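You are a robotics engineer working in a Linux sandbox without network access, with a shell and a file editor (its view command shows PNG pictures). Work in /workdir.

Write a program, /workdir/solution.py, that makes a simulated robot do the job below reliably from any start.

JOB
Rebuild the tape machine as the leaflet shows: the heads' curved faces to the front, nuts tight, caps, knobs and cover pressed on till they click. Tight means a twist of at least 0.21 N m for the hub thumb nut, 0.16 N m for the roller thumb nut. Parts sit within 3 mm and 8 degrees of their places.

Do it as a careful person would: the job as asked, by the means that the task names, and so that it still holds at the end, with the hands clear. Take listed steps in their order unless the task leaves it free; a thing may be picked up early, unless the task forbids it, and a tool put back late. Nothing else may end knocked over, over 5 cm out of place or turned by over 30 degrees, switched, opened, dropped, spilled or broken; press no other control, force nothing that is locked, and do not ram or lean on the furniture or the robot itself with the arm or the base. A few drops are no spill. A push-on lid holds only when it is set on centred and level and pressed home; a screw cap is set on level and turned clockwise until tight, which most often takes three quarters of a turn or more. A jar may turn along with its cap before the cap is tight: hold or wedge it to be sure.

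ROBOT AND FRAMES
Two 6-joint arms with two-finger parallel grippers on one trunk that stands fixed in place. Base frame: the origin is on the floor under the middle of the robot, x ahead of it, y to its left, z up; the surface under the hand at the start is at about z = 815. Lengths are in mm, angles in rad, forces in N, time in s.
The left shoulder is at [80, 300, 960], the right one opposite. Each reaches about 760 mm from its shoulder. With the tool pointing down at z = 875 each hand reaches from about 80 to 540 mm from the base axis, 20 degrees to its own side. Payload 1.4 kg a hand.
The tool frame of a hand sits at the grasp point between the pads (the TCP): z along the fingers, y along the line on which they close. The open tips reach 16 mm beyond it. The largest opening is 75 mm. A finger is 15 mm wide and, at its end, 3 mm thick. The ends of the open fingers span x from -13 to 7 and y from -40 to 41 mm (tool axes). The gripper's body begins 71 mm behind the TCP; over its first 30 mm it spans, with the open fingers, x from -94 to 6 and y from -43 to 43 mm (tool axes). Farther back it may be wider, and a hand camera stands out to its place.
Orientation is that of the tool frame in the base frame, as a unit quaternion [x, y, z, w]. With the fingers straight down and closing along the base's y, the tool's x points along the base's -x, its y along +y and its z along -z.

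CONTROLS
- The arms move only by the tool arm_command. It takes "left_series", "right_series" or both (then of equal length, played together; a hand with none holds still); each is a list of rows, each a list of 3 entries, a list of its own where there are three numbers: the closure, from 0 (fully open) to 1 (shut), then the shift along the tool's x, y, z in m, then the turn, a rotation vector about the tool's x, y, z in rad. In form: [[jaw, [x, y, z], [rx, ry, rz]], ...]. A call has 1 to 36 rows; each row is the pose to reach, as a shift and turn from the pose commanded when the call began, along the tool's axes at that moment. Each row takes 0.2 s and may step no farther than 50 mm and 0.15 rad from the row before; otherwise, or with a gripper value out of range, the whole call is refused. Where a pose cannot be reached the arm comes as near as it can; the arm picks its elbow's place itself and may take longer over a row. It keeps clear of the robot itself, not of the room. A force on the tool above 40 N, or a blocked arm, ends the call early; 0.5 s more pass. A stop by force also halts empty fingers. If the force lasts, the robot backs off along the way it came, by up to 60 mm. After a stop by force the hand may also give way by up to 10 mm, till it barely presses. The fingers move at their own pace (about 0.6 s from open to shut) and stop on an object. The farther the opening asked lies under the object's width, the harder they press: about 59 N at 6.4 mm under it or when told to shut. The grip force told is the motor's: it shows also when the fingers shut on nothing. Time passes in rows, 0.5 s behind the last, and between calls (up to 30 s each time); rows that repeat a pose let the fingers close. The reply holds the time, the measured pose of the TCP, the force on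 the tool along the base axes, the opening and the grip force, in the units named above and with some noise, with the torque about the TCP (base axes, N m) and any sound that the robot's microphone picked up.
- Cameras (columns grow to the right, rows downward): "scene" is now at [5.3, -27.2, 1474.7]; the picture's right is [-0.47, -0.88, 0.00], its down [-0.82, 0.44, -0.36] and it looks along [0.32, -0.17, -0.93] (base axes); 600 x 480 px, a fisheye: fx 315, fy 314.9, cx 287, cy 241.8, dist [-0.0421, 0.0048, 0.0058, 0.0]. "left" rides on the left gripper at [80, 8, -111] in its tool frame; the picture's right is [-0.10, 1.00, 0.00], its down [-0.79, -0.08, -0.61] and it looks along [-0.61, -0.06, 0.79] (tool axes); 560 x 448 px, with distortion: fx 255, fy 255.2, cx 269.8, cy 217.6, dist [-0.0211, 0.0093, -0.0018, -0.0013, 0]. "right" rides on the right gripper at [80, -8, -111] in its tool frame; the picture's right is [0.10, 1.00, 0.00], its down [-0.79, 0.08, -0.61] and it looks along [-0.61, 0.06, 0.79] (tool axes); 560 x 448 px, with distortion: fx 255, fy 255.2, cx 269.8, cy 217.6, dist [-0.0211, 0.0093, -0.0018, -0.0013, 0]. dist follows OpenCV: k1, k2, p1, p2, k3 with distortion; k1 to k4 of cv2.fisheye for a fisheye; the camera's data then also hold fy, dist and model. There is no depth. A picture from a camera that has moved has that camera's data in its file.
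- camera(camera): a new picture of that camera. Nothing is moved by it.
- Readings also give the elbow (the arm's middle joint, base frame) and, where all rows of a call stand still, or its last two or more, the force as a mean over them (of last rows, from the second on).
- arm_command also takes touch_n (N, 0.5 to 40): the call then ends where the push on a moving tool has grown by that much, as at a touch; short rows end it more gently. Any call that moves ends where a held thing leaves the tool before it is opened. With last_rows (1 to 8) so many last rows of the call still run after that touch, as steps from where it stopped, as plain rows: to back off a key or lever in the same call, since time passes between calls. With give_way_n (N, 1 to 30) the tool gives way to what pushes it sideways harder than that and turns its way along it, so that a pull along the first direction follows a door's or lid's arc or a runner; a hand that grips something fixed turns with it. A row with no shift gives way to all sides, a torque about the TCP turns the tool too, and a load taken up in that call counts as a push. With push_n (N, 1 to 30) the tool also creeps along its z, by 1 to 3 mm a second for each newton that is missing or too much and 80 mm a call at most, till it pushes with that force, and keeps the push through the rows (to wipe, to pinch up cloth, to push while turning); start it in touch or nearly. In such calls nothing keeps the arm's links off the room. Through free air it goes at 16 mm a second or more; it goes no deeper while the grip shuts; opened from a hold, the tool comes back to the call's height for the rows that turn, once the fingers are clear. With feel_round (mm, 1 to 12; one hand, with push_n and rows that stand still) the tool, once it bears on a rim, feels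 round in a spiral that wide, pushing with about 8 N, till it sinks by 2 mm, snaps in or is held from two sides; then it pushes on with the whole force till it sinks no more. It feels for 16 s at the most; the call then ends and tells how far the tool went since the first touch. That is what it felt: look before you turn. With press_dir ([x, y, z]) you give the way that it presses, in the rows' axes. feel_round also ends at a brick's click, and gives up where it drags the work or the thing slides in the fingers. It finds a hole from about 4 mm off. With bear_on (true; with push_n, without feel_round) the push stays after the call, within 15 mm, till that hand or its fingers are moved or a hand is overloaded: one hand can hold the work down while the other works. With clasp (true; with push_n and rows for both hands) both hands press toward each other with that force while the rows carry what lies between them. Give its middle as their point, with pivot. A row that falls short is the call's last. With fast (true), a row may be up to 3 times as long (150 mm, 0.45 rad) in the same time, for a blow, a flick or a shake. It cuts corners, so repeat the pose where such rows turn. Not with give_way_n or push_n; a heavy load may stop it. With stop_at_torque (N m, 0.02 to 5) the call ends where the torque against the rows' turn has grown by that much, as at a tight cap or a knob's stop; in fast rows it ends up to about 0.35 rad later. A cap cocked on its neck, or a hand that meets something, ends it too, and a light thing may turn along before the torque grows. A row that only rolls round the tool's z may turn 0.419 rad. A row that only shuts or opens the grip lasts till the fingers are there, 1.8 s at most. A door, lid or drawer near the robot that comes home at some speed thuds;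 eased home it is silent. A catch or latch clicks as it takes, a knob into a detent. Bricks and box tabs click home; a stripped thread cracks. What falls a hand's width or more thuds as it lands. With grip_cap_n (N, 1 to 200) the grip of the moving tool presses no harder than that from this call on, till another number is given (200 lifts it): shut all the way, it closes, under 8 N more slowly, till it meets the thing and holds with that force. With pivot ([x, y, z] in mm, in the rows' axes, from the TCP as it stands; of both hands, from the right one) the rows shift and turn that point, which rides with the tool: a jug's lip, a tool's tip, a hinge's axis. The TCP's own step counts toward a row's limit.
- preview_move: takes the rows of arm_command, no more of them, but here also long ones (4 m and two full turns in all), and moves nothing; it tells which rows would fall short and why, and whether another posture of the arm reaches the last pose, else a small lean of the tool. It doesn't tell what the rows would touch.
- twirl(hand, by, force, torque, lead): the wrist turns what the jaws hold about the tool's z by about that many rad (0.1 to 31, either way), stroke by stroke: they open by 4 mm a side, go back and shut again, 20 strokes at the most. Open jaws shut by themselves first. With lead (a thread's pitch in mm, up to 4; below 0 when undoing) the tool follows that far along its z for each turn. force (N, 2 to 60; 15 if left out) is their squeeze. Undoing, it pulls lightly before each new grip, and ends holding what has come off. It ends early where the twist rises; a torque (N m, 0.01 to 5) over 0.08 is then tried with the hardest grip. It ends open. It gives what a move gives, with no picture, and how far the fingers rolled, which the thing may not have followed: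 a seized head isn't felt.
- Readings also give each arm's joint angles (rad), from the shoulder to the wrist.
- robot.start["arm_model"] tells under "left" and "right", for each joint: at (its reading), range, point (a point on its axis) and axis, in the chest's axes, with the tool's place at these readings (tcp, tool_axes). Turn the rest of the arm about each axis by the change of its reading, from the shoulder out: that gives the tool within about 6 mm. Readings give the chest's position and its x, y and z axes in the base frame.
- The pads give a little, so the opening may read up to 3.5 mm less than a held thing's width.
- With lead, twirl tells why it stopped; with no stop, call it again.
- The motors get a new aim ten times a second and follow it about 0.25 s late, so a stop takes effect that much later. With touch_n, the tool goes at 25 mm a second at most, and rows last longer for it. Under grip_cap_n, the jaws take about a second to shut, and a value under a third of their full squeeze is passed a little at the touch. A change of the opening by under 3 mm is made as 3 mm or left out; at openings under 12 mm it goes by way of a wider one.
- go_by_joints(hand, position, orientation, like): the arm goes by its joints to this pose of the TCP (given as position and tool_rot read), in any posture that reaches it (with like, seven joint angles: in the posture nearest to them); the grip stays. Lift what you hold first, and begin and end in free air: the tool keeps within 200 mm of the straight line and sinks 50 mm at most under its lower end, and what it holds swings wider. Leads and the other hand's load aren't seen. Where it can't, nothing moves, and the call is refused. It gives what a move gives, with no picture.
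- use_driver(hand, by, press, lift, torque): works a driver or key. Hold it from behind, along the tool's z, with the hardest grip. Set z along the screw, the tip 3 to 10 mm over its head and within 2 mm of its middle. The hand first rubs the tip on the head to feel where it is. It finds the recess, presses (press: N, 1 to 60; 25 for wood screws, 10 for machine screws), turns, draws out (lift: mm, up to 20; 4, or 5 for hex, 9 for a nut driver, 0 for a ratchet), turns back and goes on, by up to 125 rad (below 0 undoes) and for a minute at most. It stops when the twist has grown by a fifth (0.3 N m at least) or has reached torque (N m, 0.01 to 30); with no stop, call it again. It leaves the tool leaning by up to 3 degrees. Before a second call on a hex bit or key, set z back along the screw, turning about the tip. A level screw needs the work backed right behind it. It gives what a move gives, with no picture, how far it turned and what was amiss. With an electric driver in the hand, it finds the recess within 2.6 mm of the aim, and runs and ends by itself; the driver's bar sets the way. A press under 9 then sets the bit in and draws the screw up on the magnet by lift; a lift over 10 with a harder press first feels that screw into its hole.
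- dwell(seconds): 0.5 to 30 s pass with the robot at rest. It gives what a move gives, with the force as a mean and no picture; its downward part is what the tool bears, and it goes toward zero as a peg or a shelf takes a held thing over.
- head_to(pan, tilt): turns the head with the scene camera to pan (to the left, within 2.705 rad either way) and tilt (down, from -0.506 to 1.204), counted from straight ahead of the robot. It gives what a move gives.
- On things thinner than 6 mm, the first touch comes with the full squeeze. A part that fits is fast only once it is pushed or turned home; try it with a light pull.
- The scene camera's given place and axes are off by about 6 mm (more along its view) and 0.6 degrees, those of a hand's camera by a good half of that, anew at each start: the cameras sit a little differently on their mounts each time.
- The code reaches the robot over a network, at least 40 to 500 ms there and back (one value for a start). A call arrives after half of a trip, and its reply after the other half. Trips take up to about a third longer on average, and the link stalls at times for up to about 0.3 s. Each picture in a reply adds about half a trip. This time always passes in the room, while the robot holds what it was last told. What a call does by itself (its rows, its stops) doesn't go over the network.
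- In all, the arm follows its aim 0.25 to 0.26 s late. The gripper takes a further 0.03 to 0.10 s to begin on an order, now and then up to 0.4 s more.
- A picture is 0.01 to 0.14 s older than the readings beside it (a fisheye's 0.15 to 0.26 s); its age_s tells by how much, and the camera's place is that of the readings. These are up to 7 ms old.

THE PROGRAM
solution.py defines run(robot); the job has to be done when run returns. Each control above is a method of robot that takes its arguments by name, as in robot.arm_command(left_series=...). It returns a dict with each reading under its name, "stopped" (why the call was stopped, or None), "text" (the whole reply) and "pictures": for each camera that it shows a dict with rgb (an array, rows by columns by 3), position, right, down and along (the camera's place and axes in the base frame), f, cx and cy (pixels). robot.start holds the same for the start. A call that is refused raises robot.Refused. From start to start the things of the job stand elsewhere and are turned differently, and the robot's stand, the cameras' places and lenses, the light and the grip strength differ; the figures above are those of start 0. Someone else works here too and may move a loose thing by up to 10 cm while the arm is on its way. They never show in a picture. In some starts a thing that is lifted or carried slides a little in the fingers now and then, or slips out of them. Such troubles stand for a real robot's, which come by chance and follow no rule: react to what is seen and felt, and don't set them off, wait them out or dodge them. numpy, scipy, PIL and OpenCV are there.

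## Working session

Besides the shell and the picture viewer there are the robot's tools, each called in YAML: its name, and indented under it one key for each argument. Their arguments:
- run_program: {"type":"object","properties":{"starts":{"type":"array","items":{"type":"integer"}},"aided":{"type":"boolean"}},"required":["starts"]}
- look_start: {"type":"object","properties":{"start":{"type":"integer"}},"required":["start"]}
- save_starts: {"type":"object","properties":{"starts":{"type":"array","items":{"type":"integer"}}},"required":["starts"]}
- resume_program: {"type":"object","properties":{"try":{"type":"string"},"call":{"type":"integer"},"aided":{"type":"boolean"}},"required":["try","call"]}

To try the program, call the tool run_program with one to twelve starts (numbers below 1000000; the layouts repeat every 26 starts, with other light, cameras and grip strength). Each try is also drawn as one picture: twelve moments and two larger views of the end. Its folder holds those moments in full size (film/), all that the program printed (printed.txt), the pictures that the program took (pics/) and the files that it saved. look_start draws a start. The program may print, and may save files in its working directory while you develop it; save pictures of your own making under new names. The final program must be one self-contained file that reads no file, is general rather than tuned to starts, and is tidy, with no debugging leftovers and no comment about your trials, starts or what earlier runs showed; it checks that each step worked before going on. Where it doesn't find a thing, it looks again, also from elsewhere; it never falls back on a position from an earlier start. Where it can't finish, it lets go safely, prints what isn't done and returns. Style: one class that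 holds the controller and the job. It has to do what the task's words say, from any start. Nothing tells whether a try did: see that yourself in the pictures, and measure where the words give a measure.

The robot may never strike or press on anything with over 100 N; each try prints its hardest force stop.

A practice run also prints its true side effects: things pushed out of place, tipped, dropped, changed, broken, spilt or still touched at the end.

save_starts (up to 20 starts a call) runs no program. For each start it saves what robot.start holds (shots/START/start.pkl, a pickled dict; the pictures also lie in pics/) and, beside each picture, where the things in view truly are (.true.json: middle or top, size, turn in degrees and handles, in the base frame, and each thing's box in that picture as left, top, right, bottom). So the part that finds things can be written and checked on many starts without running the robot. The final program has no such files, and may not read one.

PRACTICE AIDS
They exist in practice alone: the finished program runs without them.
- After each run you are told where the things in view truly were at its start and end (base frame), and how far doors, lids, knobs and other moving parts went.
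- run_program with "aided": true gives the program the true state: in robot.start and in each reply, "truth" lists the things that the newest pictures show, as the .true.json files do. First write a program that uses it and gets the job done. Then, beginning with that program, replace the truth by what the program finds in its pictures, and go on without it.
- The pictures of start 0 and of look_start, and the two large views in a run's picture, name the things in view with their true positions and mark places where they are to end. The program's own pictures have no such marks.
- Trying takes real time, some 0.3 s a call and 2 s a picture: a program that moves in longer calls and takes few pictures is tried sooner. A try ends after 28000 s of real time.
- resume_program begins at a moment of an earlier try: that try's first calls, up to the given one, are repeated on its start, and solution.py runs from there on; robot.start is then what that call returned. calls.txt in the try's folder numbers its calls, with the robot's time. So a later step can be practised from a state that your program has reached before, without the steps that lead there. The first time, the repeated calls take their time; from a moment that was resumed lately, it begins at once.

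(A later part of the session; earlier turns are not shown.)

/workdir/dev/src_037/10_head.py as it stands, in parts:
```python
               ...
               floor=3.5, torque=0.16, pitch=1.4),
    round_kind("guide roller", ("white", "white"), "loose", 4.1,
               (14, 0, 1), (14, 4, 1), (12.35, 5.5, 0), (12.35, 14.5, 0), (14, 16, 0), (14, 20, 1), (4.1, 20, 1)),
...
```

```bash
cd /workdir/dev; sed -n 64,86p ../runs/037_start244/out.txt | cut -c1-220; sed -n 1,175p src/70_act.py
```

```text
  measure 102 False [9.4 2.8 6.9] [-0.8 -0.3  0.6] 74 87
  down [-1.25 -0.19 -0.52]
  grip 22.1 23.0 [-0.47 -0.68  0.52]
  held 105 True [-0.2 -0.1 -1. ] [-0.1  0.7  1.9 -0.6] 71 87 
  peck [6 0] [ 5.43 -0.37  7.43] 9.0 7.6
  peck [ 0.   -0.25] [0.07 0.13 0.06] 7.4 3.6
  IN erase head 2 sight [-0.06 -0.18 -0.98] across [1.   0.02] middle [-0.11 -0.36] landed [0.07 0.13 0.06] top -1.57
  home [0.24 0.23 1.63] [-0.2 -1.1  4.4]
  height 110 True 2.3 felt 1.6 [0.2 0.3] 0.02 85 101 askew [0.2 0.  0.4] 85 101 T[1. 0. 0.] 0
== record head  329.0 111 [-139.  308.] True ('left', np.float64(5.8), np.float64(5.9), 'pitch', np.float64(-0.3), '')
  measure 113 False [3.9 4.7 3.5] [-1.7 -0.3  3.1] 82 95
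  changed record head [-130.  285.]
== record head  337.3 114 [-130.  285.] True ('left', np.float64(2.3), np.float64(3.0), 'pitch', np.float64(0.5), '')
  measure 115 False [4.2 3.7 4.8] [-3.4  3.3  2.7] 110 141
    settle [-1.36  3.05 -3.78]
    settle [-0.33  0.77  1.67]
  measure 118 False [5.3 4.5 5.2] [-0.7 -0.5 -0.7] 100 121
  down [-1.01 -0.7  -2.64]
  grip 22.1 23.0 [-0.11  0.04  0.91]
  TROUBLE 359.0 stopped in row 10 (left hand): the held thing left the tool; the commanded pose is now the measured one
  search ['record head'] 0 8991
  search ['record head'] 1 5418
  search ['record head'] 2 3757

    # ------------------------------------------------------------------------------------------------------ measuring

    def fit_standing(self, view, part, frame, spreads, kind=None):
        """Fit a part that stands near a pose to a picture, with these doubts about its x, y, z and yaw."""
        kind = kind or part.kind
        edges = part_edges(kind, (inverse(frame) @ view.pose)[:3, 3])
        edges = edges[unblocked(carried(frame, edges[:, :3]), view.pose[:3, 3], self.solids(without=part), slack=6)]

        def frame_for(values):
            return pose(values[..., :3]) @ frame @ pose(axes=about(2, values[..., 3]))

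        fit = fit_edges(view, lambda eye: edges, lambda values: swollen(frame_for(values), kind, values[..., 4]),
                        np.diag([*spreads[:3], spreads[3] if kind.box else 1e-3, SIZE_DOUBT]) ** 2,
                        reaches=(10, 7, 5, 3, 2, 2)[2 * (max(spreads) < 2.5):])
        fit.pose = frame_for(fit.values)
        fit.merit = merit(view, kind, fit)
        return fit

    def measure(self, view, part, spread):
        """Correct a standing part's place, and the hand's height, by a picture.  Returns whether that shows it."""
        spreads = (spread, spread, np.clip(view.doubt[2], 0.4, 3.0), 0.15)
        turns = np.arange(12 if part.kind.upright is part.kind and part.kind.box and spread > 3 else 1) * np.pi / 6
        fit = max((self.fit_standing(view, part, part.pose @ pose(axes=about(2, turn)), spreads) for turn in turns),
                  key=lambda fit: fit.merit)
        if fit.share < 0.65 and fit.seen > 40:
            steps, rises = np.arange(-14, 15, 7), [0] if view.located else np.arange(-10, 11, 5)
            starts = pose(vectors(*np.meshgrid(steps, steps, rises)).reshape(-1, 3)) @ part.pose
            moved = max((self.fit_standing(view, part, start, (4, 4, spreads[2], 0.15)) for start in starts), key=lambda fit: fit.merit)
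            fit = moved if moved.share > max(0.65, fit.share + 0.15) and moved.hits > fit.hits else fit
        say('  measure',view.call,view.located,view.doubt.round(1),(fit.pose-part.pose)[:3,3].round(1),fit.hits,fit.seen) #DBG
        if fit.share < 0.55 or fit.hits < 25:
            return False
        level = pose((part.pose - fit.pose)[2, 3] * UP)
        part.pose, view.arm.offset = level @ fit.pose, level @ view.arm.offset
        return True

    def sits_home(self, arm, part):
        """Look how a part stands on its post, and return whether that is as it should."""
        kind, seat = part.kind, part.seat
        yaws = np.arange(4) * np.pi / 2 if kind.name in HEAD_HUES else [0.0]
        starts = seat @ pose(np.outer(np.arange(0, entry_height(seat) + 3, 3), UP)[:, None], about(2, yaws)).reshape(-1, 4, 4)
        for attempt in range(3):
            view = self.look_at(part, arm) if attempt else self.look(arm)
            fit, askew = (max((self.fit_standing(view, part, start, spreads) for start in starts), key=lambda fit: fit.merit)
                          for spreads in ((0.5, 0.5, 2, 0.03), (4, 4, 2, 0.12)))
            height = (fit.pose - seat)[2, 3]
            say('  height',view.call,view.located,height.round(1),'felt',(part.pose-seat)[2,3].round(1),fit.values[:2].round(1),heading_of(fit.pose).round(2),fit.hits,fit.seen,'askew',(askew.pose-seat)[:3,3].round(1),askew.hits,askew.seen,self.check(part)) #DBG
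            if fit.share > max(0.55, askew.share - 0.2) and fit.hits >= 25:
                part.pose = pose((*seat[:2, 3], fit.pose[2, 3]), fit.pose[:3, :3])
                return height < {"loose": 4.5, "click": 2.8 if kind.box else 3.5, "screw": 2.5}[kind.fit] and abs(heading_of(fit.pose)) < 0.5
            if attempt and view.located and askew.share > 0.65 and askew.hits >= 25:
                part.pose = askew.pose
                return False
        self.forget(part)
        raise Trouble(f"the {kind.name} is not seen on its post")

    def measure_held(self, view, part):
        """Fit a held part's pose in the hand to a picture.  It sits as it was gripped, unless that fits clearly worse."""
        kind, frame = part.kind, view.tool @ part.in_hand
        ahead = unit(np.cross(view.tool[:3, 1], frame[:3, 2]))
        middle = pose(carried(view.tool, PAD[None])[0], np.c_[ahead, np.cross(frame[:3, 2], ahead), frame[:3, 2]])

        def fitted(spreads, start=None, turn=0.0):
            def frame_for(values):
                return middle @ from_twist(values[..., :6]) @ inverse(middle) @ frame @ pose(axes=about(2, turn))

            fit = fit_edges(view, lambda eye: part_edges(kind, eye), lambda values: swollen(frame_for(values), kind, values[..., 6]),
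                            np.diag([*spreads, 0.03 if kind.box else 1e-3, SIZE_DOUBT]) ** 2, start, 0 * view.hidden, (6, 4, 3, 2, 2))
            fit.pose, fit.turn = frame_for(fit.values), turn
            return fit

        fit = max((fitted((1.5, 1.0, 1.2, 0.008, 0.01), turn=turn) for turn in np.arange(4 if kind.name in HEAD_HUES else 1) * np.pi / 2),
                  key=lambda fit: merit(view, kind, fit) * (0.7 if fit.turn else 1))
        if fit.share < 0.85 or np.linalg.norm(fit.values[:3]) > 2.5:
            slid = max((fitted((4.0, 1.0, 6.0, 0.008, 0.01), (x, 0, z, 0, 0, 0, 0), fit.turn)
                        for x in (0, -5, 5, -10, 10) for z in (0, -6, -12)), key=lambda fit: fit.hits)
            if slid.hits > fit.hits + 0.05 * fit.seen or slid.hits > 0.95 * fit.hits and slid.values[2] < -3:
                fit = slid
        if fit.share < 0.7:
            tilts = sorted(np.arange(-12, 13) * 0.09, key=abs)[:25 if kind is COVER else 9]
            tipped = max((fitted((3.0, 1.0, 4.0, 0.015, 0.3), (0, 0, z, 0, tilt, 0, 0), fit.turn) for z in (0, -6) for tilt in tilts),
                         key=lambda fit: fit.hits)
            if tipped.share > fit.share + 0.12:
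                fit = tipped
        say('  held',view.call,view.located,fit.values[:3].round(1),(fit.values[3:]*100).round(1),fit.hits,fit.seen,'TURNED'*bool(fit.turn)) #DBG
        if fit.share > 0.5:
            part.in_hand = inverse(view.tool) @ fit.pose
        return fit.share

    # ------------------------------------------------------------------------------------------------ moving one part

    def approach(self, part, pick):
        """Bring the open hand over a part and look at it.  Returns whether the grip that was planned still suits it."""
        arm, kind, planned = pick.arm, part.kind, part.pose

        def shows(view):
            coloured = self.sought(part) and part in self.observe(view)
            return part in self.parts and (self.measure(view, part, 4.0) or coloured)

        def inspect():
            for _ in range(2):
                if part in self.parts and shows(self.look_at(part, arm)):
                    return True
            self.forget(part)
            return False

        def unchanged():
            if kind is COVER and abs(heading_of(inverse(planned) @ part.pose)) > np.pi / 2:
                part.pose = part.pose @ pose(axes=about(2, np.pi))
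            change = to_twist(inverse(planned) @ part.pose)
            return part.kind is kind and np.linalg.norm(change[:3]) < 18 and abs(change[5]) < 0.3

        self.use(arm)
        if pick.blind and not (inspect() and unchanged()):
            return False
        arm.jaw = pick.opening
        self.travel(arm, pose(pick.out + 5 * UP) @ part.pose @ pick.hold)
        if not shows(self.look(arm)) and not pick.blind:
            if not (inspect() and unchanged()):
                return False
            arm.jaw = pick.opening
            self.travel(arm, pose(pick.out + 5 * UP) @ part.pose @ pick.hold)
            self.look(arm)
        if not (part in self.parts and unchanged()):
            return False
        way = angles_for(arm, pose(np.outer((0, 0.3, 0.6, 1), pick.out)) @ part.pose @ pick.hold)
        pick.gap = self.clearance(arm, way, pick.opening, self.solids(without=part)).min()
        return pick.gap > -part.moves and joint_room(arm, way).min() > 0

    def pick_up(self, part, pick):
        """Grip a part that the hand stands over, and begin to lift it."""
        arm, kind = pick.arm, part.kind
        room = min(pick.gap, (pick.opening - pick.width) / 2)
        self.settle(arm, pose(pick.out) @ part.pose @ pick.hold, np.clip(room - 3, 1.2, 3.0))
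        self.shift(arm, part.pose @ pick.hold)
        self.measure(self.look(arm), part, 2.0)
        goal = part.pose @ pick.hold
        say('  down',(goal - self.tool(arm))[:3, 3]) #DBG
        if 7 < self.distance_to(arm, goal) < 14:
            self.shift(arm, goal)
        if self.distance_to(arm, goal) > 7:
            self.move_straight(arm, pose(pick.out) @ self.relaxed(arm), 15)
            raise Trouble(f"the fingers did not come down round the {kind.name}")
        if self.distance_to(arm, goal) > 1.5:
            self.shift(arm, goal, wait=False)
        self.set_jaw(arm, 0)
        say('  grip',arm.opening,round(pick.width,1),(goal - self.tool(arm))[:3, 3]) #DBG
        if not (-4.5 - 4 * abs(pick.shift) < arm.opening - pick.width < 2.5
                or not (pick.square and kind is kind.upright) and arm.opening > 10):
            self.set_jaw(arm, pick.opening, wait=False)
            self.move_straight(arm, pose(pick.out) @ self.aimed(arm), 15)
            self.forget(part)
            raise Trouble(f"what the fingers met is not as wide as the {kind.name}")
        part.in_hand, part.handled, arm.load, arm.width = inverse(self.tool(arm)) @ part.pose, True, part, pick.width
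        part.in_hand[1, 3] = inverse(pick.hold)[1, 3]
        way = angles_for(arm, pose(np.outer((0.3, 0.6, 1), pick.out)) @ goal)
        if part.seat is not None:
            self.move_straight(arm, raised(self.aimed(arm), entry_height(part.seat) + 14 - (part.pose - part.seat)[2, 3]), 15, wait=False)
        elif self.clearance(arm, way, arm.opening, self.solids(), self.load_points(arm)).min() > 1:
            self.move_straight(arm, pose(pick.out) @ self.aimed(arm), 15, wait=False)
        part.seat = None

    def let_go(self, arm, part, frame):
        """Take the strain off the arm, open the fingers and draw them away upward."""
        self.move_straight(arm, raised(self.relaxed(arm), -1.0), 15, wait=False)
        self.set_jaw(arm, arm.opening + 9, wait=False)
        part.in_hand, part.pose, arm.load = None, frame, None
        self.move_straight(arm, raised(self.aimed(arm), part.kind.height + 5), 15)

    def put_down(self, arm, frame):
        """Stand the held part on the table or the panel."""
        part = arm.load
        self.travel(arm, raised(frame @ inverse(part.in_hand), 16))
        self.measure_held(self.look(arm), part)
```

```bash
cd /workdir/dev; sed -n 175,300p src/70_act.py; python3 show.py 037_start244 118 124 2>&1 | cut -c1-330 | head -40
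```

```text
        self.measure_held(self.look(arm), part)
        frame = frame @ pose(axes=about(2, np.round(heading_of(inverse(frame) @ self.held_pose(arm)) / (np.pi / 2)) * np.pi / 2))
        self.shift(arm, raised(frame, -5) @ inverse(part.in_hand), 6)
        self.let_go(arm, part, pose((*self.held_pose(arm)[:2, 3], frame[2, 3]), frame[:3, :3]))
        part.moves, part.sharpness = part.moves + 1, 0.5

    def check_hold(self, view):
        part = view.arm.load
        if view.arm.opening < 5 or self.measure_held(view, part) < 0.45:
            raise Trouble(f"the {part.kind.name} does not sit well in the fingers")

    def regrip(self, arm, quarters, pitches, point=None):
        """Stand the held part, tipped by some quarter turns about the fingers' closing line; swing the opened hand round it
        to the first of some pitches that there is room for, and grip it again: near its top, or at a given point of it.

        Where the hand can't lean far enough, the part drops the last few degrees.
        """
        part, kind, solids, opening = arm.load, arm.load.kind, self.solids(), min(arm.width + 18, FULL_OPENING)
        across = part.in_hand[1, :3]
        lying = resting(kind, about(1, quarters * QUARTER) @ about(2, np.arctan2(across[0], across[1])))
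        point = carried(lying, np.reshape(point or max(kind.height - 10, min(kind.height - 3, 12)) * UP, (1, 3)))[0]
        if kind.box:
            point[2] = max(point[2], carried(lying, part_hull(kind))[:, 2].max() - 18.5)

        def swing(tilt=0.0):
            first = lying @ inverse(part.in_hand)
            first = first @ pose(PAD, about(1, tilt * np.sign(pitch_of(first)))) @ pose(-PAD)
            rest = pose(point, tool_axes(0, np.linspace(pitch_of(first), pitch, 7)[1:])) @ pose(-PAD)
            return off_the_ground(np.concatenate([first[None], rest]), np.array([2.5, 7, 7, 7, 7, 6, 3.5]))

        spots = pose(self.free_spots(30, solids, self.tool(arm)[:3, 3], count=30)[:, None], about(2, HEADINGS[::2])).reshape(-1, 4, 4)
        tilts, outs = np.arange(1 if kind is COVER and quarters % 2 else 4) * 0.07, np.tile(20 * UP, (len(spots), 1))
        for pitch in pitches:
            costs = np.array([self.rate(arm, spots @ swing(tilt)[0], outs, opening, solids) + 25 * tilt for tilt in tilts])
            costs += self.rate(arm, spots @ swing()[-1], outs, opening, solids)
            if np.isfinite(costs).any():
                break
        else:
            raise Trouble(f"there is no room to turn the {kind.name}")
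        tilt, spot = tilts[np.argmin(costs.min(1))], spots[np.argmin(costs.min(0))]
        say('== regrip',kind.name,arm.hand,self.robot.t,len(self.robot.log),quarters,pitch_of(lying@inverse(part.in_hand)).round(2),round(pitch,2),tilt,spot[:3,3].round(),costs.min()) #DBG
        self.use(arm)
        self.travel(arm, raised(spot @ swing(tilt)[0], 16))
        self.measure_held(self.look(arm), part)
        self.shift(arm, raised(spot @ swing(tilt)[0], -5), 6)
        say('  touch',(self.tool(arm)-spot@swing(tilt)[0])[:3,3],arm.force) #DBG
        spot[:3, 3] += np.maximum((self.tool(arm) - spot @ swing(tilt)[0])[:3, 3], (-np.inf, -np.inf, -2))
        tools = spot @ swing(tilt)
        self.move_straight(arm, raised(self.relaxed(arm), -1.0), 15, wait=False)
        try:
            self.set_jaw(arm, opening)
            self.note_bias(arm)
            self.follow(arm, angles_for(arm, arm.bias @ tools[1:]), 16)
            self.settle(arm, tools[-1], 2.0)
        finally:
            self.set_jaw(arm, 0)
            part.in_hand = inverse(self.tool(arm)) @ spot @ lying
            part.in_hand[1, 3] = 0
        say('  swung',(self.tool(arm)-tools[-1])[:3,3],arm.force,arm.opening) #DBG
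        self.move_straight(arm, raised(self.aimed(arm), 45), 12)
        self.check_hold(self.look(arm))

    def stow(self, arm, **options):
        """Stand the held part in a waiting place; first grip it anew till the fingers come from above."""
        part = arm.load
        for _ in range(4):
            pitch = pitch_of(inverse(part.in_hand))
            if LEAST_PITCH < pitch < 0.75:
                break
            quarters = np.ceil((pitch - MOST_PITCH - 0.2) / QUARTER) if pitch > 0 else np.floor((pitch - LEAST_PITCH + 0.2) / QUARTER)
            farthest = (MOST_PITCH + 0.1 * (part.kind is COVER), 0.0, LEAST_PITCH)[int(np.sign(quarters)) + 1]
            self.regrip(arm, quarters, farthest * np.array([1, 0.8, 0.6, 0.3]) + (quarters == 0) * np.sign(pitch) * np.array([0, 0.2, 0.4, 0.6]))
        frames, onward = self.waiting_places(part, pose(SEATS[part.kind.name][0]), **options)
        put = self.best_put(arm, inverse(part.in_hand), arm.width, frames, part.kind.height + 10, self.solids(), onward)
        if put.cost == np.inf:
            raise Trouble(f"the hand reaches no free place for the {part.kind.name}")
        self.use(arm)
        self.put_down(arm, put.frame)

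    # ------------------------------------------------------------------------------------------------ fitting one part

    def carrying(self, arm, seat, spot, heights):
        """Joint angles that bring the held part's foot to heights over a spot of its seat."""
        return angles_for(arm, arm.bias @ pose(vectors(*spot, heights)) @ seat @ inverse(arm.load.in_hand))

    def peck(self, arm, seat, touches, spot, level, lift):
        """Lift the held part, set it down on a spot of a level, and add to the touches where its foot has come to rest.

        Each joint comes from the same side every time, so that its friction leaves much the same lag, which is
        allowed for from then on.
        """
        path = self.carrying(arm, seat, spot, level + np.r_[lift, np.linspace(lift / 2, -PECK_DEPTH, 5)])
        path[0] -= 0.0015 * lift * np.where(path[-1] < path[0] - 0.002, -1, 1)
        clear = max(0, level + lift / 2 - (inverse(arm.bias) @ self.aimed(arm) @ arm.load.in_hand - seat)[2, 3])
        self.follow(arm, np.array([angles_for(arm, raised(self.aimed(arm), clear)), path[0]]), 25, path[1:])
        landed = (self.held_pose(arm) - seat)[:3, 3]
        arm.bias = pose((*np.clip(spot - landed[:2], -3.5, 3.5) / (1.2 + len(touches) ** 0.7), 0)) @ arm.bias
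        touches.append(landed)
        say('  peck',np.array(spot),landed,round(level,1),arm.force[2]) #DBG

    def seek_hole(self, arm, seat, touches, middle, doubt, lift, tries):
        """Peck at the likeliest spots till the held part sinks in.  Each touch on top rules out the spot where it was."""
        offsets = SEARCH_SPOTS - middle
        for _ in range(tries):
            chances = (1 + np.einsum("xyi,ij,xyj->xy", offsets, np.linalg.inv(doubt), offsets) / 4) ** -3
            top = top_level(touches)
            for touch in touches:
                near = np.exp(-(np.linalg.norm(SEARCH_SPOTS - touch[:2], axis=2) / 1.2) ** 4)
                chances *= 0.02 + near if touch[2] < top - SUNK_IN else 1 - 0.9 * near
            self.peck(arm, seat, touches, SEARCH_SPOTS.reshape(-1, 2)[np.argmax(gaussian_filter(chances, 3.5))], top, lift)
            if touches[-1][2] < top - SUNK_IN:
                return True
        return False

    def thread_on(self, arm, seat, attempt):
        """Feel for the post with the held part, and return whether it has gone on.

        The first touch is made beside the post's middle, to feel its height.  The camera judges distance worst: what
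        the height was out by moves the guess along its line of sight, and the doubt is longest along that line.
        """
        part, entry, touches, error = arm.load, entry_height(seat), [], 0.0
        view = self.look(arm)
        if self.measure_held(view, part) < 0.45 or np.linalg.norm(to_twist(inverse(seat) @ self.held_pose(arm))[3:]) > 0.6:
            raise Trouble(f"the {part.kind.name} does not sit well in the fingers")
        sight = unit((view.tool @ part.in_hand - view.pose)[:3, 3])
        self.note_bias(arm)
118 camera {'camera': 'left'} None None None None None None taken
119 arm_command {'left_series': 5} 356.0 [238.6, 366.9, 762.8] [-0.5, 0.4, 0.8] [-0.01, 0.06, 0.02] 22.1 None left joints allow a turn about the tool's z of: [0.524, -0.175]
120 arm_command {'left_series': 18} 359.0 [282.5, 332.8, 898.1] [1.0, 0.2, 0.2] [-0.04, -0.03, -0.02] 0.0 stopped in row 10 (left hand): the held thing left the tool; the commanded pose is now the measured one left joints allow a turn about the tool's z of: [0.698, -3.665] | heard: thud | stopped in row 10 (left hand): the held 
121 arm_command {'left_series': 1} 359.9 [282.5, 332.9, 898.1] [-0.9, 1.2, -0.1] [-0.01, 0.01, -0.05] 0.0 None left joints allow a turn about the tool's z of: [0.698, -3.665] | heard: thud
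122 arm_command {'right_series': 1} 360.8 [90.8, -547.2, 994.5] [0.3, 0.1, 0.0] [0.03, -0.02, -0.03] 49.4 None right joints allow a turn about the tool's z of: [2.094, -2.094]
123 arm_command {'left_series': 20} 365.6 [89.9, 547.6, 994.5] [1.0, 3.5, 2.5] [-0.09, 0.03, 0.07] 0.0 None left joints allow a turn about the tool's z of: [2.094, -2.094]
124 head_to {'pan': -0.35158317228012603, 'tilt': 0.95} 367.0 [90.8, -547.2, 994.5] [-0.5, 0.4, -0.1] [-0.01, -0.03, 0.01] 49.4 None 
```

```bash
cd /workdir/dev; for s in 239 243 253 257 235 255 251 240 259 245 158; do echo "-- $s: $(grep -c '^== push' ../runs/037_start$s/out.txt) pushes, $(grep READY ../runs/037_start$s/out.txt | cut -c1-12)"; grep -E "TROUBLE|FAILED" ../runs/037_start$s/out.txt | cut -c1-120 | head -8; done
```

```text
-- 239: 29 pushes, READY 335.3 
  TROUBLE 215.7 no hand can take hold of the head cover
  TROUBLE 239.8 no hand can take hold of the head cover
  TROUBLE 262.6 no hand can take hold of the head cover
  TROUBLE 276.9 no hand can take hold of the head cover
  TROUBLE 291.3 no hand can take hold of the head cover
  TROUBLE 305.8 no hand can take hold of the head cover
  TROUBLE 320.0 no hand can take hold of the head cover
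  TROUBLE 571.2 the playback head did not go onto its post
-- 243: 37 pushes, READY 385.6 
  TROUBLE 183.2 the head cover did not come down behind the reel table
  TROUBLE 209.1 the head cover did not come down behind the reel table
  TROUBLE 235.8 the head cover did not come down behind the reel table
  TROUBLE 258.3 the head cover did not come down behind the reel table
  TROUBLE 283.4 the head cover did not come down behind the reel table
  TROUBLE 325.7 the head cover did not come down behind the reel table
  TROUBLE 347.0 the head cover did not come down behind the reel table
  TROUBLE 835.7 the head cover did not come down behind the reel table
-- 253: 20 pushes, READY 537.8 
  TROUBLE 243.2 the fingers did not come down round the head cover
  TROUBLE 266.3 the fingers did not come down round the head cover
  TROUBLE 350.4 what the fingers met is not as wide as the head cover
  TROUBLE 536.0 stopped in row 11 (right hand): the held thing left the tool; the commanded pose is now the measured one
  TROUBLE 593.4 the record head does not sit well in the fingers
  TROUBLE 725.0 the playback head did not go onto its post
  TROUBLE 2052.1 the fingers did not come down round the hub thumb nut
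-- 257: 6 pushes, READY 343.6 
  TROUBLE 1293.9 stopped in row 15 (right hand): the held thing left the tool; the commanded pose is now the measured on
-- 235: 4 pushes, READY 319.1 
  TROUBLE 143.3 what the fingers met is not as wide as the reel table
-- 255: 0 pushes, READY 216.6 
-- 251: 3 pushes, READY 214.6 
  TROUBLE 445.7 the pinch roller did not go onto its post
-- 240: 5 pushes, READY 262.5 
  TROUBLE 380.9 the playback head does not sit well in the fingers
-- 259: 6 pushes, READY 307.7 
  TROUBLE 356.9 the record head does not sit well in the fingers
  TROUBLE 1036.5 what the fingers met is not as wide as the hub adaptor
-- 245: 3 pushes, READY 223.9 
  TROUBLE 341.0 the playback head does not sit well in the fingers
-- 158: 3 pushes, READY 288.0 
```

```bash
cd /workdir/dev; sed -n 300,470p src/70_act.py | grep -v '#DBG'
```

```text
        self.note_bias(arm)
        self.peck(arm, seat, touches, 6 * (np.array([1, 0]) if part.kind.box else (-1) ** attempt * unit(view.tool[:2, 1])), entry, 9)
        if touches[0][2] > entry - 6.5:
            middle = sight[:2] * (0.25 + 0.49 * (entry - touches[0][2])) / max(np.hypot(*sight[:2]), 0.5)
            doubt = (0.8 ** 2 * np.eye(2) + 0.7 ** 2 * np.outer(sight[:2], sight[:2])) * (1 + attempt)
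            if not self.seek_hole(arm, seat, touches, middle, doubt, 9, 11):
                return False
            error = top_level(touches) - entry
        elif np.hypot(*touches[0][:2]) > 3.5:
            return False
        correction = pose((*-touches[-1][:2] * (part.kind is not COVER), -error))
        part.in_hand = inverse(self.tool(arm)) @ correction @ self.held_pose(arm)
        return True

    def slide_down(self, arm, seat):
        """Take the held part down its post; where it catches on a shoulder, feel for the way over that.

        Returns the height that it has got to.
        """
        landed = (self.held_pose(arm) - seat)[:3, 3] * UP
        for _ in range(5):
            aim = max(landed[2] - 26, -8)
            self.follow(arm, self.carrying(arm, seat, landed[:2] / 2, np.array([aim])), 6)
            landed = (self.held_pose(arm) - seat)[:3, 3]
            if landed[2] > max(aim + 7, 3.3 if arm.load.kind is COVER else 11):
                touches = [landed]
                found = self.seek_hole(arm, seat, touches, np.zeros(2), np.eye(2), 3, 6)
                landed = touches[-1]
                if not found:
                    break
            elif aim < -4:
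                break
        return landed[2]

    def set_on_post(self, arm, seat):
        """Carry the held part to its seat and leave it there, as far down as it goes.  Caps and knobs are pressed on."""
        part, kind, entry = arm.load, arm.load.kind, entry_height(seat)
        frame = self.best_seating(arm, inverse(part.in_hand), arm.width, kind, seat, self.solids()).frame
        self.clicked = False
        for attempt in range(3):
            self.travel(arm, raised(frame @ inverse(part.in_hand), entry + 12))
            if self.thread_on(arm, frame, attempt) and (kind.fit == "screw" or self.slide_down(arm, frame) < entry - 5):
                break
            self.move_straight(arm, raised(self.relaxed(arm), entry + 22 - (self.held_pose(arm) - seat)[2, 3]), 15, wait=False)
        else:
            raise Trouble(f"the {kind.name} did not go onto its post")
        part.seat, frame = seat, raised(frame, (self.held_pose(arm) - seat)[2, 3])
        if kind.fit == "click" and not kind.box:
            self.bear_down(arm, frame[:3, 3] + kind.height / 2 * UP, np.inf)
        self.let_go(arm, part, frame)

    def turning_arc(self, kind, seat):
        """The hand that can turn a nut farthest in one stroke, and its tool's poses along that stroke."""
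        headings, solids, best = -np.arange(0, 4 * np.pi, ARC_STEP), self.solids(), (-np.inf, None, None)
        solids = [solid for solid in solids if np.hypot(*(solid[:2] - seat[:2, 3])) > 3 or solid[7] < seat[2, 3] + 1]
        for arm in self.arms.values():
            for pitch in PITCHES[3:]:
                tools = seat @ holds(kind, headings, pitch, STYLES[0])[0]
                angles = angles_for(arm, tools)
                free = (joint_room(arm, angles) > 0.12) & (joint_room(arm, angles_for(arm, raised(tools, 35))) > 0.03)
                if free.any():
                    free[free] = self.clearance(arm, angles[free], kind.grip + 12, solids) > 2
                ends = np.flatnonzero(np.diff(np.r_[False, free, False])).reshape(-1, 2)
                for first, last in ends:
                    score = min((last - first) * ARC_STEP, 2.7) * (1 - 0.3 * abs(pitch)) * (1 + 0.15 * (arm is self.working))
                    spare = max(0, (last - first - 54) // 2)
                    if score > best[0]:
                        best = (score, arm, tools[first + spare:last - spare])
        if best[0] < 0.2:
            raise Trouble("no hand can turn the nut")
        return best[1:]

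    def twist_felt(self, arm, seat):
        """The torque on the hand about an upright axis."""
        lever = self.deck[:3, :3] @ (self.tool(arm) - seat)[:3, 3] / 1000
        return (arm.moment + np.cross(lever, arm.force))[2]

    def tighten(self, part):
        """Turn a nut clockwise, stroke by stroke, and return whether it has come tight.

        The strokes are brisk while the nut stands high, then watchful, and once the twist rises they are cut into
        small steps till it is well over the mark.
        """
        kind, seat = part.kind, part.seat
        arm, arc = self.turning_arc(kind, seat)
        height, at, lead = (part.pose - seat)[2, 3], len(arc) // 2, ARC_STEP * kind.pitch / (2 * np.pi)
        self.use(arm)
        arm.jaw = kind.grip + 12
        self.travel(arm, raised(arc[at], height + 18))
        self.look(arm)
        self.settle(arm, raised(arc[at], height + 16), 1.5)
        self.shift(arm, raised(arc[at], height), wait=False)
        arc = inverse(arm.offset) @ arc
        self.set_jaw(arm, 0)
        free, wary, firm, turned = [0.06], 0, 0, 0.0
        while firm < 8 and turned < 70 and abs(arm.opening - kind.grip + 1) < 4:
            brisk = not wary and height - len(arc) * lead > 1.2
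            if at == len(arc) - 1:
                at = 0
                self.set_jaw(arm, kind.grip + 12, wait=False)
                self.follow(arm, angles_for(arm, raised(arc[::-1], height)), 56, wait=False, fast=True)
                self.set_jaw(arm, 0, wait=not brisk, fast=True)
            last = min(at + 2, len(arc) - 1) if wary else len(arc) - 1
            path = angles_for(arm, raised(arc[at + 1:last + 1], height - (3 if turned < 4 else 1)))
            if brisk:
                self.follow(arm, path, 56, fast=True)
            elif wary:
                self.follow(arm, path, 28)
            elif self.follow(arm, path, 28, may_stop=True, stop_at_torque=0.35):
                wary, last = 4, at + np.argmin(np.abs(wrap(heading_of(arc[at:]) - heading_of(true_tool(arm, arm.angles)))))
            twist = self.twist_felt(arm, seat) - np.median(free)
            if not wary:
                free.append(twist + np.median(free))
            wary = 4 if twist > 0.17 else max(wary - 1, 0)
            firm = firm + (4 if twist > 0.42 else 1) if twist > 1.5 * kind.torque else 0
            turned, height, at = turned + (last - at) * ARC_STEP, max(0, height - (last - at) * lead), last
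            part.pose = raised(seat, height)
        self.let_go(arm, part, part.pose)
        return self.sits_home(arm, part) and firm >= 8

    @staticmethod
    def bearing(arm, angles, point):
        """How far beyond these angles the joints must be told to go for the tool to bear down on a point with 1 N."""
        tools = true_tool(arm, angles + np.vstack([np.zeros(6), 1e-5 * np.eye(6)]))
        moves = carried(tools[1:] @ inverse(tools[0]), point[None])[:, 0] - point
        return -moves[:, 2] / 1e-5 / 1000 / JOINT_STIFFNESS

    def bear_down(self, arm, point, leeway):
        """Press down on a point, harder and harder, till it clicks or the tool has slid by the leeway; then ease off."""
        angles, start, last = arm_angles(arm, arm.aim), self.aimed(arm), 0
        push = self.bearing(arm, angles, point)
        for force in (13, 20, 26, 31, 36, 41, 46):
            stopped = self.follow(arm, angles + np.outer(np.linspace(last, force, 5)[1:], push), 10, may_stop=True)
            last, slid = force, np.linalg.norm((self.tool(arm) - inverse(arm.bias) @ start)[:2, 3])
            if self.clicked or stopped or slid > leeway:
                break
        self.follow(arm, np.linspace(arm_angles(arm, arm.aim), arm.angles, 8)[1:], 25)

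    def press_home(self, part):
        """Press on a part's top with the shut fingers, and return whether it has clicked."""
        top, solids = part.pose[:3, 3] + part.kind.height * UP, self.solids(without=part)
        heading, pitch = (a.ravel() for a in np.meshgrid(HEADINGS, np.arange(-3, 8) / 10))
        corners = vectors(np.interp(pitch, (-0.1, 0.1), (-5, 5.5)), 0, FINGER_TIP)
        tools = pose(top, tool_axes(heading, pitch)) @ pose(-corners)
        options = []
        for arm in self.arms.values():
            costs = self.rate(arm, tools, np.tile(15 * UP, (len(tools), 1)), 0, solids) + 2 * (arm is not self.working)
            for i in np.argsort(costs)[:60]:
                angles = angles_for(arm, tools[i])
                pressing = angles + 38 * self.bearing(arm, angles, top)
                options.append((costs[i] + max(3 - min(joint_room(arm, pressing) * 100, body_room(arm, pressing)), 0), arm, tools[i]))
        cost, arm, tool = min(options, key=lambda option: option[0])
        self.use(arm)
        arm.jaw = 0
        self.travel(arm, raised(tool, 12))
        self.look(arm)
        self.settle(arm, raised(tool, 10), 1.5)
        self.shift(arm, tool, wait=False)
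        self.bear_down(arm, top, (part.kind.box or [part.kind.radius])[0] - 3)
        self.move_straight(arm, raised(self.relaxed(arm), 30), 15)
        return self.sits_home(arm, part) and self.clicked
```

```bash
cd /workdir/dev; grep -E "^==|TROUBLE|READY|now " ../runs/037_start239/out.txt | sed "s/np.float64//g;s/array//g;s/[()]//g;s/  */ /g;s/guide roller/GR/g" | cut -c1-135 | head -24; echo ...; awk '/READY/{f=1} f' ../runs/037_start239/out.txt | grep -E "^== (push|rake|aside|head|regrip)|READY" | sed "s/np.float64//g;s/array//g;s/[()]//g;s/  */ /g;s/guide roller/GR/g" | cut -c1-135 | awk 'NR<6||NR>20' | head -24
```

```text
== push hub adaptor 62.9 28 [-154. -123.] None
== aside hub adaptor 62.9 28 [-154. -123.] 'right', 12.7, 14.2, [ 0., -300., -75.]
== push head cover 215.7 68 [-259. -39.] False
== push GR 215.7 68 [140. 6.] 'left', -0.62, False, [ 0.13, -0.99], 135, 91, 2.0, [0.09, 0.13, 0.99]
== rake left 215.7 68 [-259. -39. -75.] inf
== aside head cover 215.7 68 [-259. -39.] None
 TROUBLE 215.7 no hand can take hold of the head cover
== push head cover 239.8 70 [-259. -39.] False
== push GR 239.8 70 [140. 6.] 'left', -0.62, False, [ 0.13, -0.99], 135, 91, 2.0, [0.09, 0.13, 0.99]
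== rake left 239.8 70 [-259. -39. -75.] inf
== aside head cover 239.8 70 [-259. -39.] None
 TROUBLE 239.8 no hand can take hold of the head cover
== push head cover 262.6 72 [-259. -39.] False
== push GR 262.6 72 [140. 6.] 'left', -0.62, False, [ 0.13, -0.99], 135, 91, 2.0, [0.09, 0.13, 0.99]
== rake left 262.6 72 [-259. -39. -75.] inf
== aside head cover 262.6 72 [-259. -39.] None
 TROUBLE 262.6 no hand can take hold of the head cover
== push head cover 276.9 74 [-259. -39.] False
== push GR 276.9 74 [140. 6.] 'left', -0.62, False, [ 0.13, -0.99], 135, 91, 2.0, [0.09, 0.13, 0.99]
== rake left 276.9 74 [-259. -39. -75.] inf
== aside head cover 276.9 74 [-259. -39.] None
 TROUBLE 276.9 no hand can take hold of the head cover
== push head cover 291.3 76 [-259. -39.] False
== push GR 291.3 76 [140. 6.] 'left', -0.62, False, [ 0.13, -0.99], 135, 91, 2.0, [0.09, 0.13, 0.99]
...
READY 335.3 5 MISS hub adaptor[-154 -122]; off record head 16; EXTRA hub adaptor[ -2 -299]; EXTRA head cover[-258 -38]; EXTRA head cove
== push head cover 898.6 289 [-259. -39.] False
== push GR 898.6 289 [140. 6.] 'left', -0.62, False, [ 0.13, -0.99], 135, 91, 2.0, [0.09, 0.13, 0.99]
== rake left 898.6 289 [-259. -39. -75.] inf
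== aside head cover 898.6 289 [-259. -39.] None
== aside head cover 980.0 297 [-259. -39.] None
== push head cover 994.4 299 [-259. -39.] False
== push GR 994.4 299 [140. 6.] 'left', -0.62, False, [ 0.13, -0.99], 135, 91, 2.0, [0.09, 0.13, 0.99]
== rake left 994.4 299 [-259. -39. -75.] inf
== aside head cover 994.4 299 [-259. -39.] None
== push head cover 1009.1 301 [-259. -39.] False
== push GR 1009.1 301 [140. 6.] 'left', -0.62, False, [ 0.13, -0.99], 135, 91, 2.0, [0.09, 0.13, 0.99]
== rake left 1009.1 301 [-259. -39. -75.] inf
== aside head cover 1009.1 301 [-259. -39.] None
== head cover 1024.2 305 [-157. -319.] True 'left', 0.6, 0.7, 'pitch', -0.1, ''
```

```bash
cd /workdir/dev; grep -E "^==|TROUBLE|READY|now |lowered" ../runs/037_start243/out.txt | sed "s/np.float64//g;s/array//g;s/[()]//g;s/  */ /g;s/guide roller/GR/g" | cut -c1-135 | head -22
```

```text
== push GR 111.4 38 [148. 33.] 'right', -0.62, False, [ 0.26, -0.97], 30.0, 10, 2.3, [ 0.03, -0.12, 0.99]
== rake right 111.4 38 [-130. -352. -75.] 1.2016725739866672
== push GR 124.3 41 [148. 33.] 'right', -0.62, False, [ 0.26, -0.97], 30.0, 10, 2.3, [ 0.03, -0.12, 0.99]
== rake right 124.3 41 [-118. -295. -75.] 0.531076585403233
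== push GR 141.4 47 [148. 33.] 'right', -0.62, True, [ 0.26, -0.97], 30.0, 16, 2.2, [ 0.03, -0.12, 0.99]
 lowered 0 [-0.48 -0.51 1.47] [14. 7.2 -1.6]
 now True GR [154. 11.] T[ 1. -1. 0.] 0
== push GR 166.7 55 [154. 11.] None
== push reel table 166.7 55 [165. -42.] 'right', -0.62, True, [ 0.38, -0.92], 60.0, 50, 1.0, [-0.05, 0.11, 0.99]
 lowered 0 [ -2.06 -2.07 -14.31] [1.1 0.3 1.1]
 now True reel table [163. -42.] T[ 4. -1. 0.] 0
 TROUBLE 183.2 the head cover did not come down behind the reel table
== push GR 186.1 62 [154. 13.] None
== push reel table 186.1 62 [163. -42.] 'right', -0.62, True, [ 0.26, -0.97], 90.0, 83, 1.3, [-0.03, 0.12, 0.99]
 lowered 0 [ -4.63 -1.83 -15.93] [10.3 5.8 0.8]
 now True reel table [164. -41.] T[ 4. -2. 0.] 0
 TROUBLE 209.1 the head cover did not come down behind the reel table
== push GR 212.0 71 [155. 12.] None
== push reel table 212.0 71 [164. -41.] 'right', -0.62, True, [ 0.26, -0.97], 90.0, 85, 1.6, [-0.03, 0.12, 0.99]
 lowered 0 [ -3.66 -2.26 -14.52] [-0.2 -0.2 2.3]
 now True reel table [164. -41.] T[ 3. -2. 0.] 0
 TROUBLE 235.8 the head cover did not come down behind the reel table
```

```bash
cd /workdir/dev; f(){ sed "s/np.float64//g;s/array//g;s/[()]//g;s/  */ /g;s/guide roller/GR/g" | cut -c1-125; }; awk '/READY/{f=1} f' ../runs/037_start243/out.txt | grep -E "^== (push|rake|aside|head|regrip|reel|guide)|READY|now |TROUBLE" | grep -v "push guide.*None" | f | head -32; echo; grep -vE "^== push|TROUBLE" ../runs/037_start239/out.txt | sed -n 8,28p | f;  awk '/^== head cover/{f=1} f' ../runs/037_start239/out.txt | grep -E "^==|TROUBLE" | f | head -8
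```

```text
READY 385.6 9 off head cover 20; off GR 23
== push reel table 760.8 281 [164. -42.] 'right', -1.05, False, [ 0.26, -0.97], 120.0, 37, 2.3, [-0.23, -0.41, 0.89]
== rake right 760.8 281 [-113. -339. -75.] 0.6689625921608215
== push reel table 796.0 287 [164. -42.] 'right', -1.05, False, [ 0.26, -0.97], 120.0, 57, 2.3, [-0.23, -0.41, 0.89]
== regrip head cover right 796.0 287 -1 0.95 0.52 0.0 [-50. 100. 0.] 1.1075672386082265
== push reel table 815.6 296 [164. -42.] 'right', -1.05, True, [ 0.26, -0.97], 120.0, 76, 1.8, [-0.23, -0.41, 0.89]
 now True reel table [164. -42.] T[ 4. -1. 0.] 0
 TROUBLE 835.7 the head cover did not come down behind the reel table
== push reel table 838.6 306 [164. -42.] 'right', -1.05, False, [ 0.26, -0.97], 120.0, 57, 2.3, [-0.23, -0.41, 0.89]
== regrip head cover right 838.6 306 -1 0.55 0.52 0.0 [ 10. -150. 0.] 0.5613328596440157
== push reel table 855.2 314 [164. -42.] 'right', -1.05, False, [ 0.26, -0.97], 120.0, 57, 2.3, [-0.23, -0.41, 0.89]
== regrip head cover right 855.2 314 -1 0.56 0.52 0.0 [-50. 100. 0.] 0.5661485036017067
== push reel table 867.7 322 [164. -42.] 'right', -1.04, True, [ 0.26, -0.97], 120.0, 81, 2.3, [-0.23, -0.41, 0.89]
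 now True reel table [ 193. -153.] T[ 3. -1. 0.] 0
== push reel table 902.4 338 [ 195. -152.] 'right', -1.05, True, [-0.71, -0.71], 30.0, 41, 7.0, [-0.38, -0.22, 0.9 ]
 now True reel table [ 180. -173.] T[0. 1. 0.] 0
== push reel table 924.5 347 [ 180. -173.] None
== push reel table 924.5 347 [ 180. -173.] None
== regrip head cover right 924.5 347 -1.0 0.53 0.98 0.0 [-50. 100. 0.] 1.165416464097241
== aside GR 961.6 359 [ 205. -214.] 'right', 5.3, 10.3, [ -40., -300., -75.]
== push GR 989.3 371 [181. 32.] 'left', -1.05, False, [0., 1.], 135, 94, 7.0, [-0.32, 0.33, 0.89]
== rake left 989.3 371 [-117. -338. -75.] inf
== aside head cover 989.3 371 [-117. -338.] 'right', 0.9, 6.3, [10., 80., 0.]
== push GR 1014.4 381 [181. 32.] 'left', -1.05, False, [0., 1.], 135, 94, 7.0, [-0.32, 0.33, 0.89]
== rake left 1014.4 381 [11. 80. 0.] 1.0913189769823972
== push GR 1037.4 390 [181. 32.] 'left', -0.62, True, [-0.13, 0.99], 135, 153, 2.2, [-0.05, 0.35, 0.94]
 now True GR [163. 163.] T[-0. -0. 0.] 0
== push GR 1070.2 404 [163. 163.] 'left', -0.62, True, [-0.13, 0.99], 120.0, 119, 7.0, [0.08, 0.25, 0.97]
 now True GR [149. 281.] T[ 0. -2. 0.] 0
== push reel table 1090.7 414 [ 180. -173.] 'right', -0.62, False, [-0.5 , -0.87], 120.0, 72, 7.0, [-0.21, -0.13, 0.97]
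== push reel table 1102.0 418 [ 180. -173.] 'right', -0.62, False, [-0.5 , -0.87], 120.0, 72, 7.0, [-0.21, -0.13, 0.97]
== rake right 1102.0 418 [-98. 29. 0.] inf

 down [ 0.48 -2.42 -4.06]
 grip 38.5 40.8 [0.27 0.95 1.53]
 held 38 True [ 0.5 -0.1 -1.1] [ 0. 1.4 -0. -0.7] 162 213 
 search ['GR', 'hub thumb nut'] 0 6855
 search ['GR', 'hub thumb nut'] 1 4918
 search ['GR', 'hub thumb nut'] 2 4811
 search ['GR', 'hub thumb nut'] 3 3336
 search ['GR', 'hub thumb nut'] 4 5645
 search ['GR', 'hub thumb nut'] 5 5543
 search ['GR', 'hub thumb nut'] 6 7186
 search ['GR', 'hub thumb nut'] 7 4560
 search ['GR', 'hub thumb nut'] 8 4175
 search ['GR', 'hub thumb nut'] 9 1934
 search ['hub thumb nut'] 10 786
== rake left 215.7 68 [-259. -39. -75.] inf
== aside head cover 215.7 68 [-259. -39.] None
== rake left 239.8 70 [-259. -39. -75.] inf
== aside head cover 239.8 70 [-259. -39.] None
== rake left 262.6 72 [-259. -39. -75.] inf
== aside head cover 262.6 72 [-259. -39.] None
== rake left 276.9 74 [-259. -39. -75.] inf
== head cover 1024.2 305 [-157. -319.] True 'left', 0.6, 0.7, 'pitch', -0.1, ''
== GR 1072.8 327 [ 47. 474.] True 'left', 0.4, 1.3, 'pitch', 0.4, ''
== GR 1104.4 342 [140. 6.] False 'left', 14.6, 16.3, 'pitch', 0.3, 'blind'
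== GR 1139.8 354 [ -82. -299.] True 'right', 0.2, 1.1, 'pitch', 0.1, ''
== GR 1151.9 357 [ -82. -301.] True 'right', 0.2, 1.1, 'pitch', 0.1, ''
== roller cap 1177.9 370 [ 21. -400.] True 'right', 0.2, 0.2, 'pitch', 0.1, ''
== roller cap 1209.7 387 [118. 308.] True 'left', 0.3, 0.4, 'pitch', 0.3, ''
== reel table 1246.2 405 [ 124. -403.] True 'right', 0.5, 1.9, 'pitch', 0.5, ''
```

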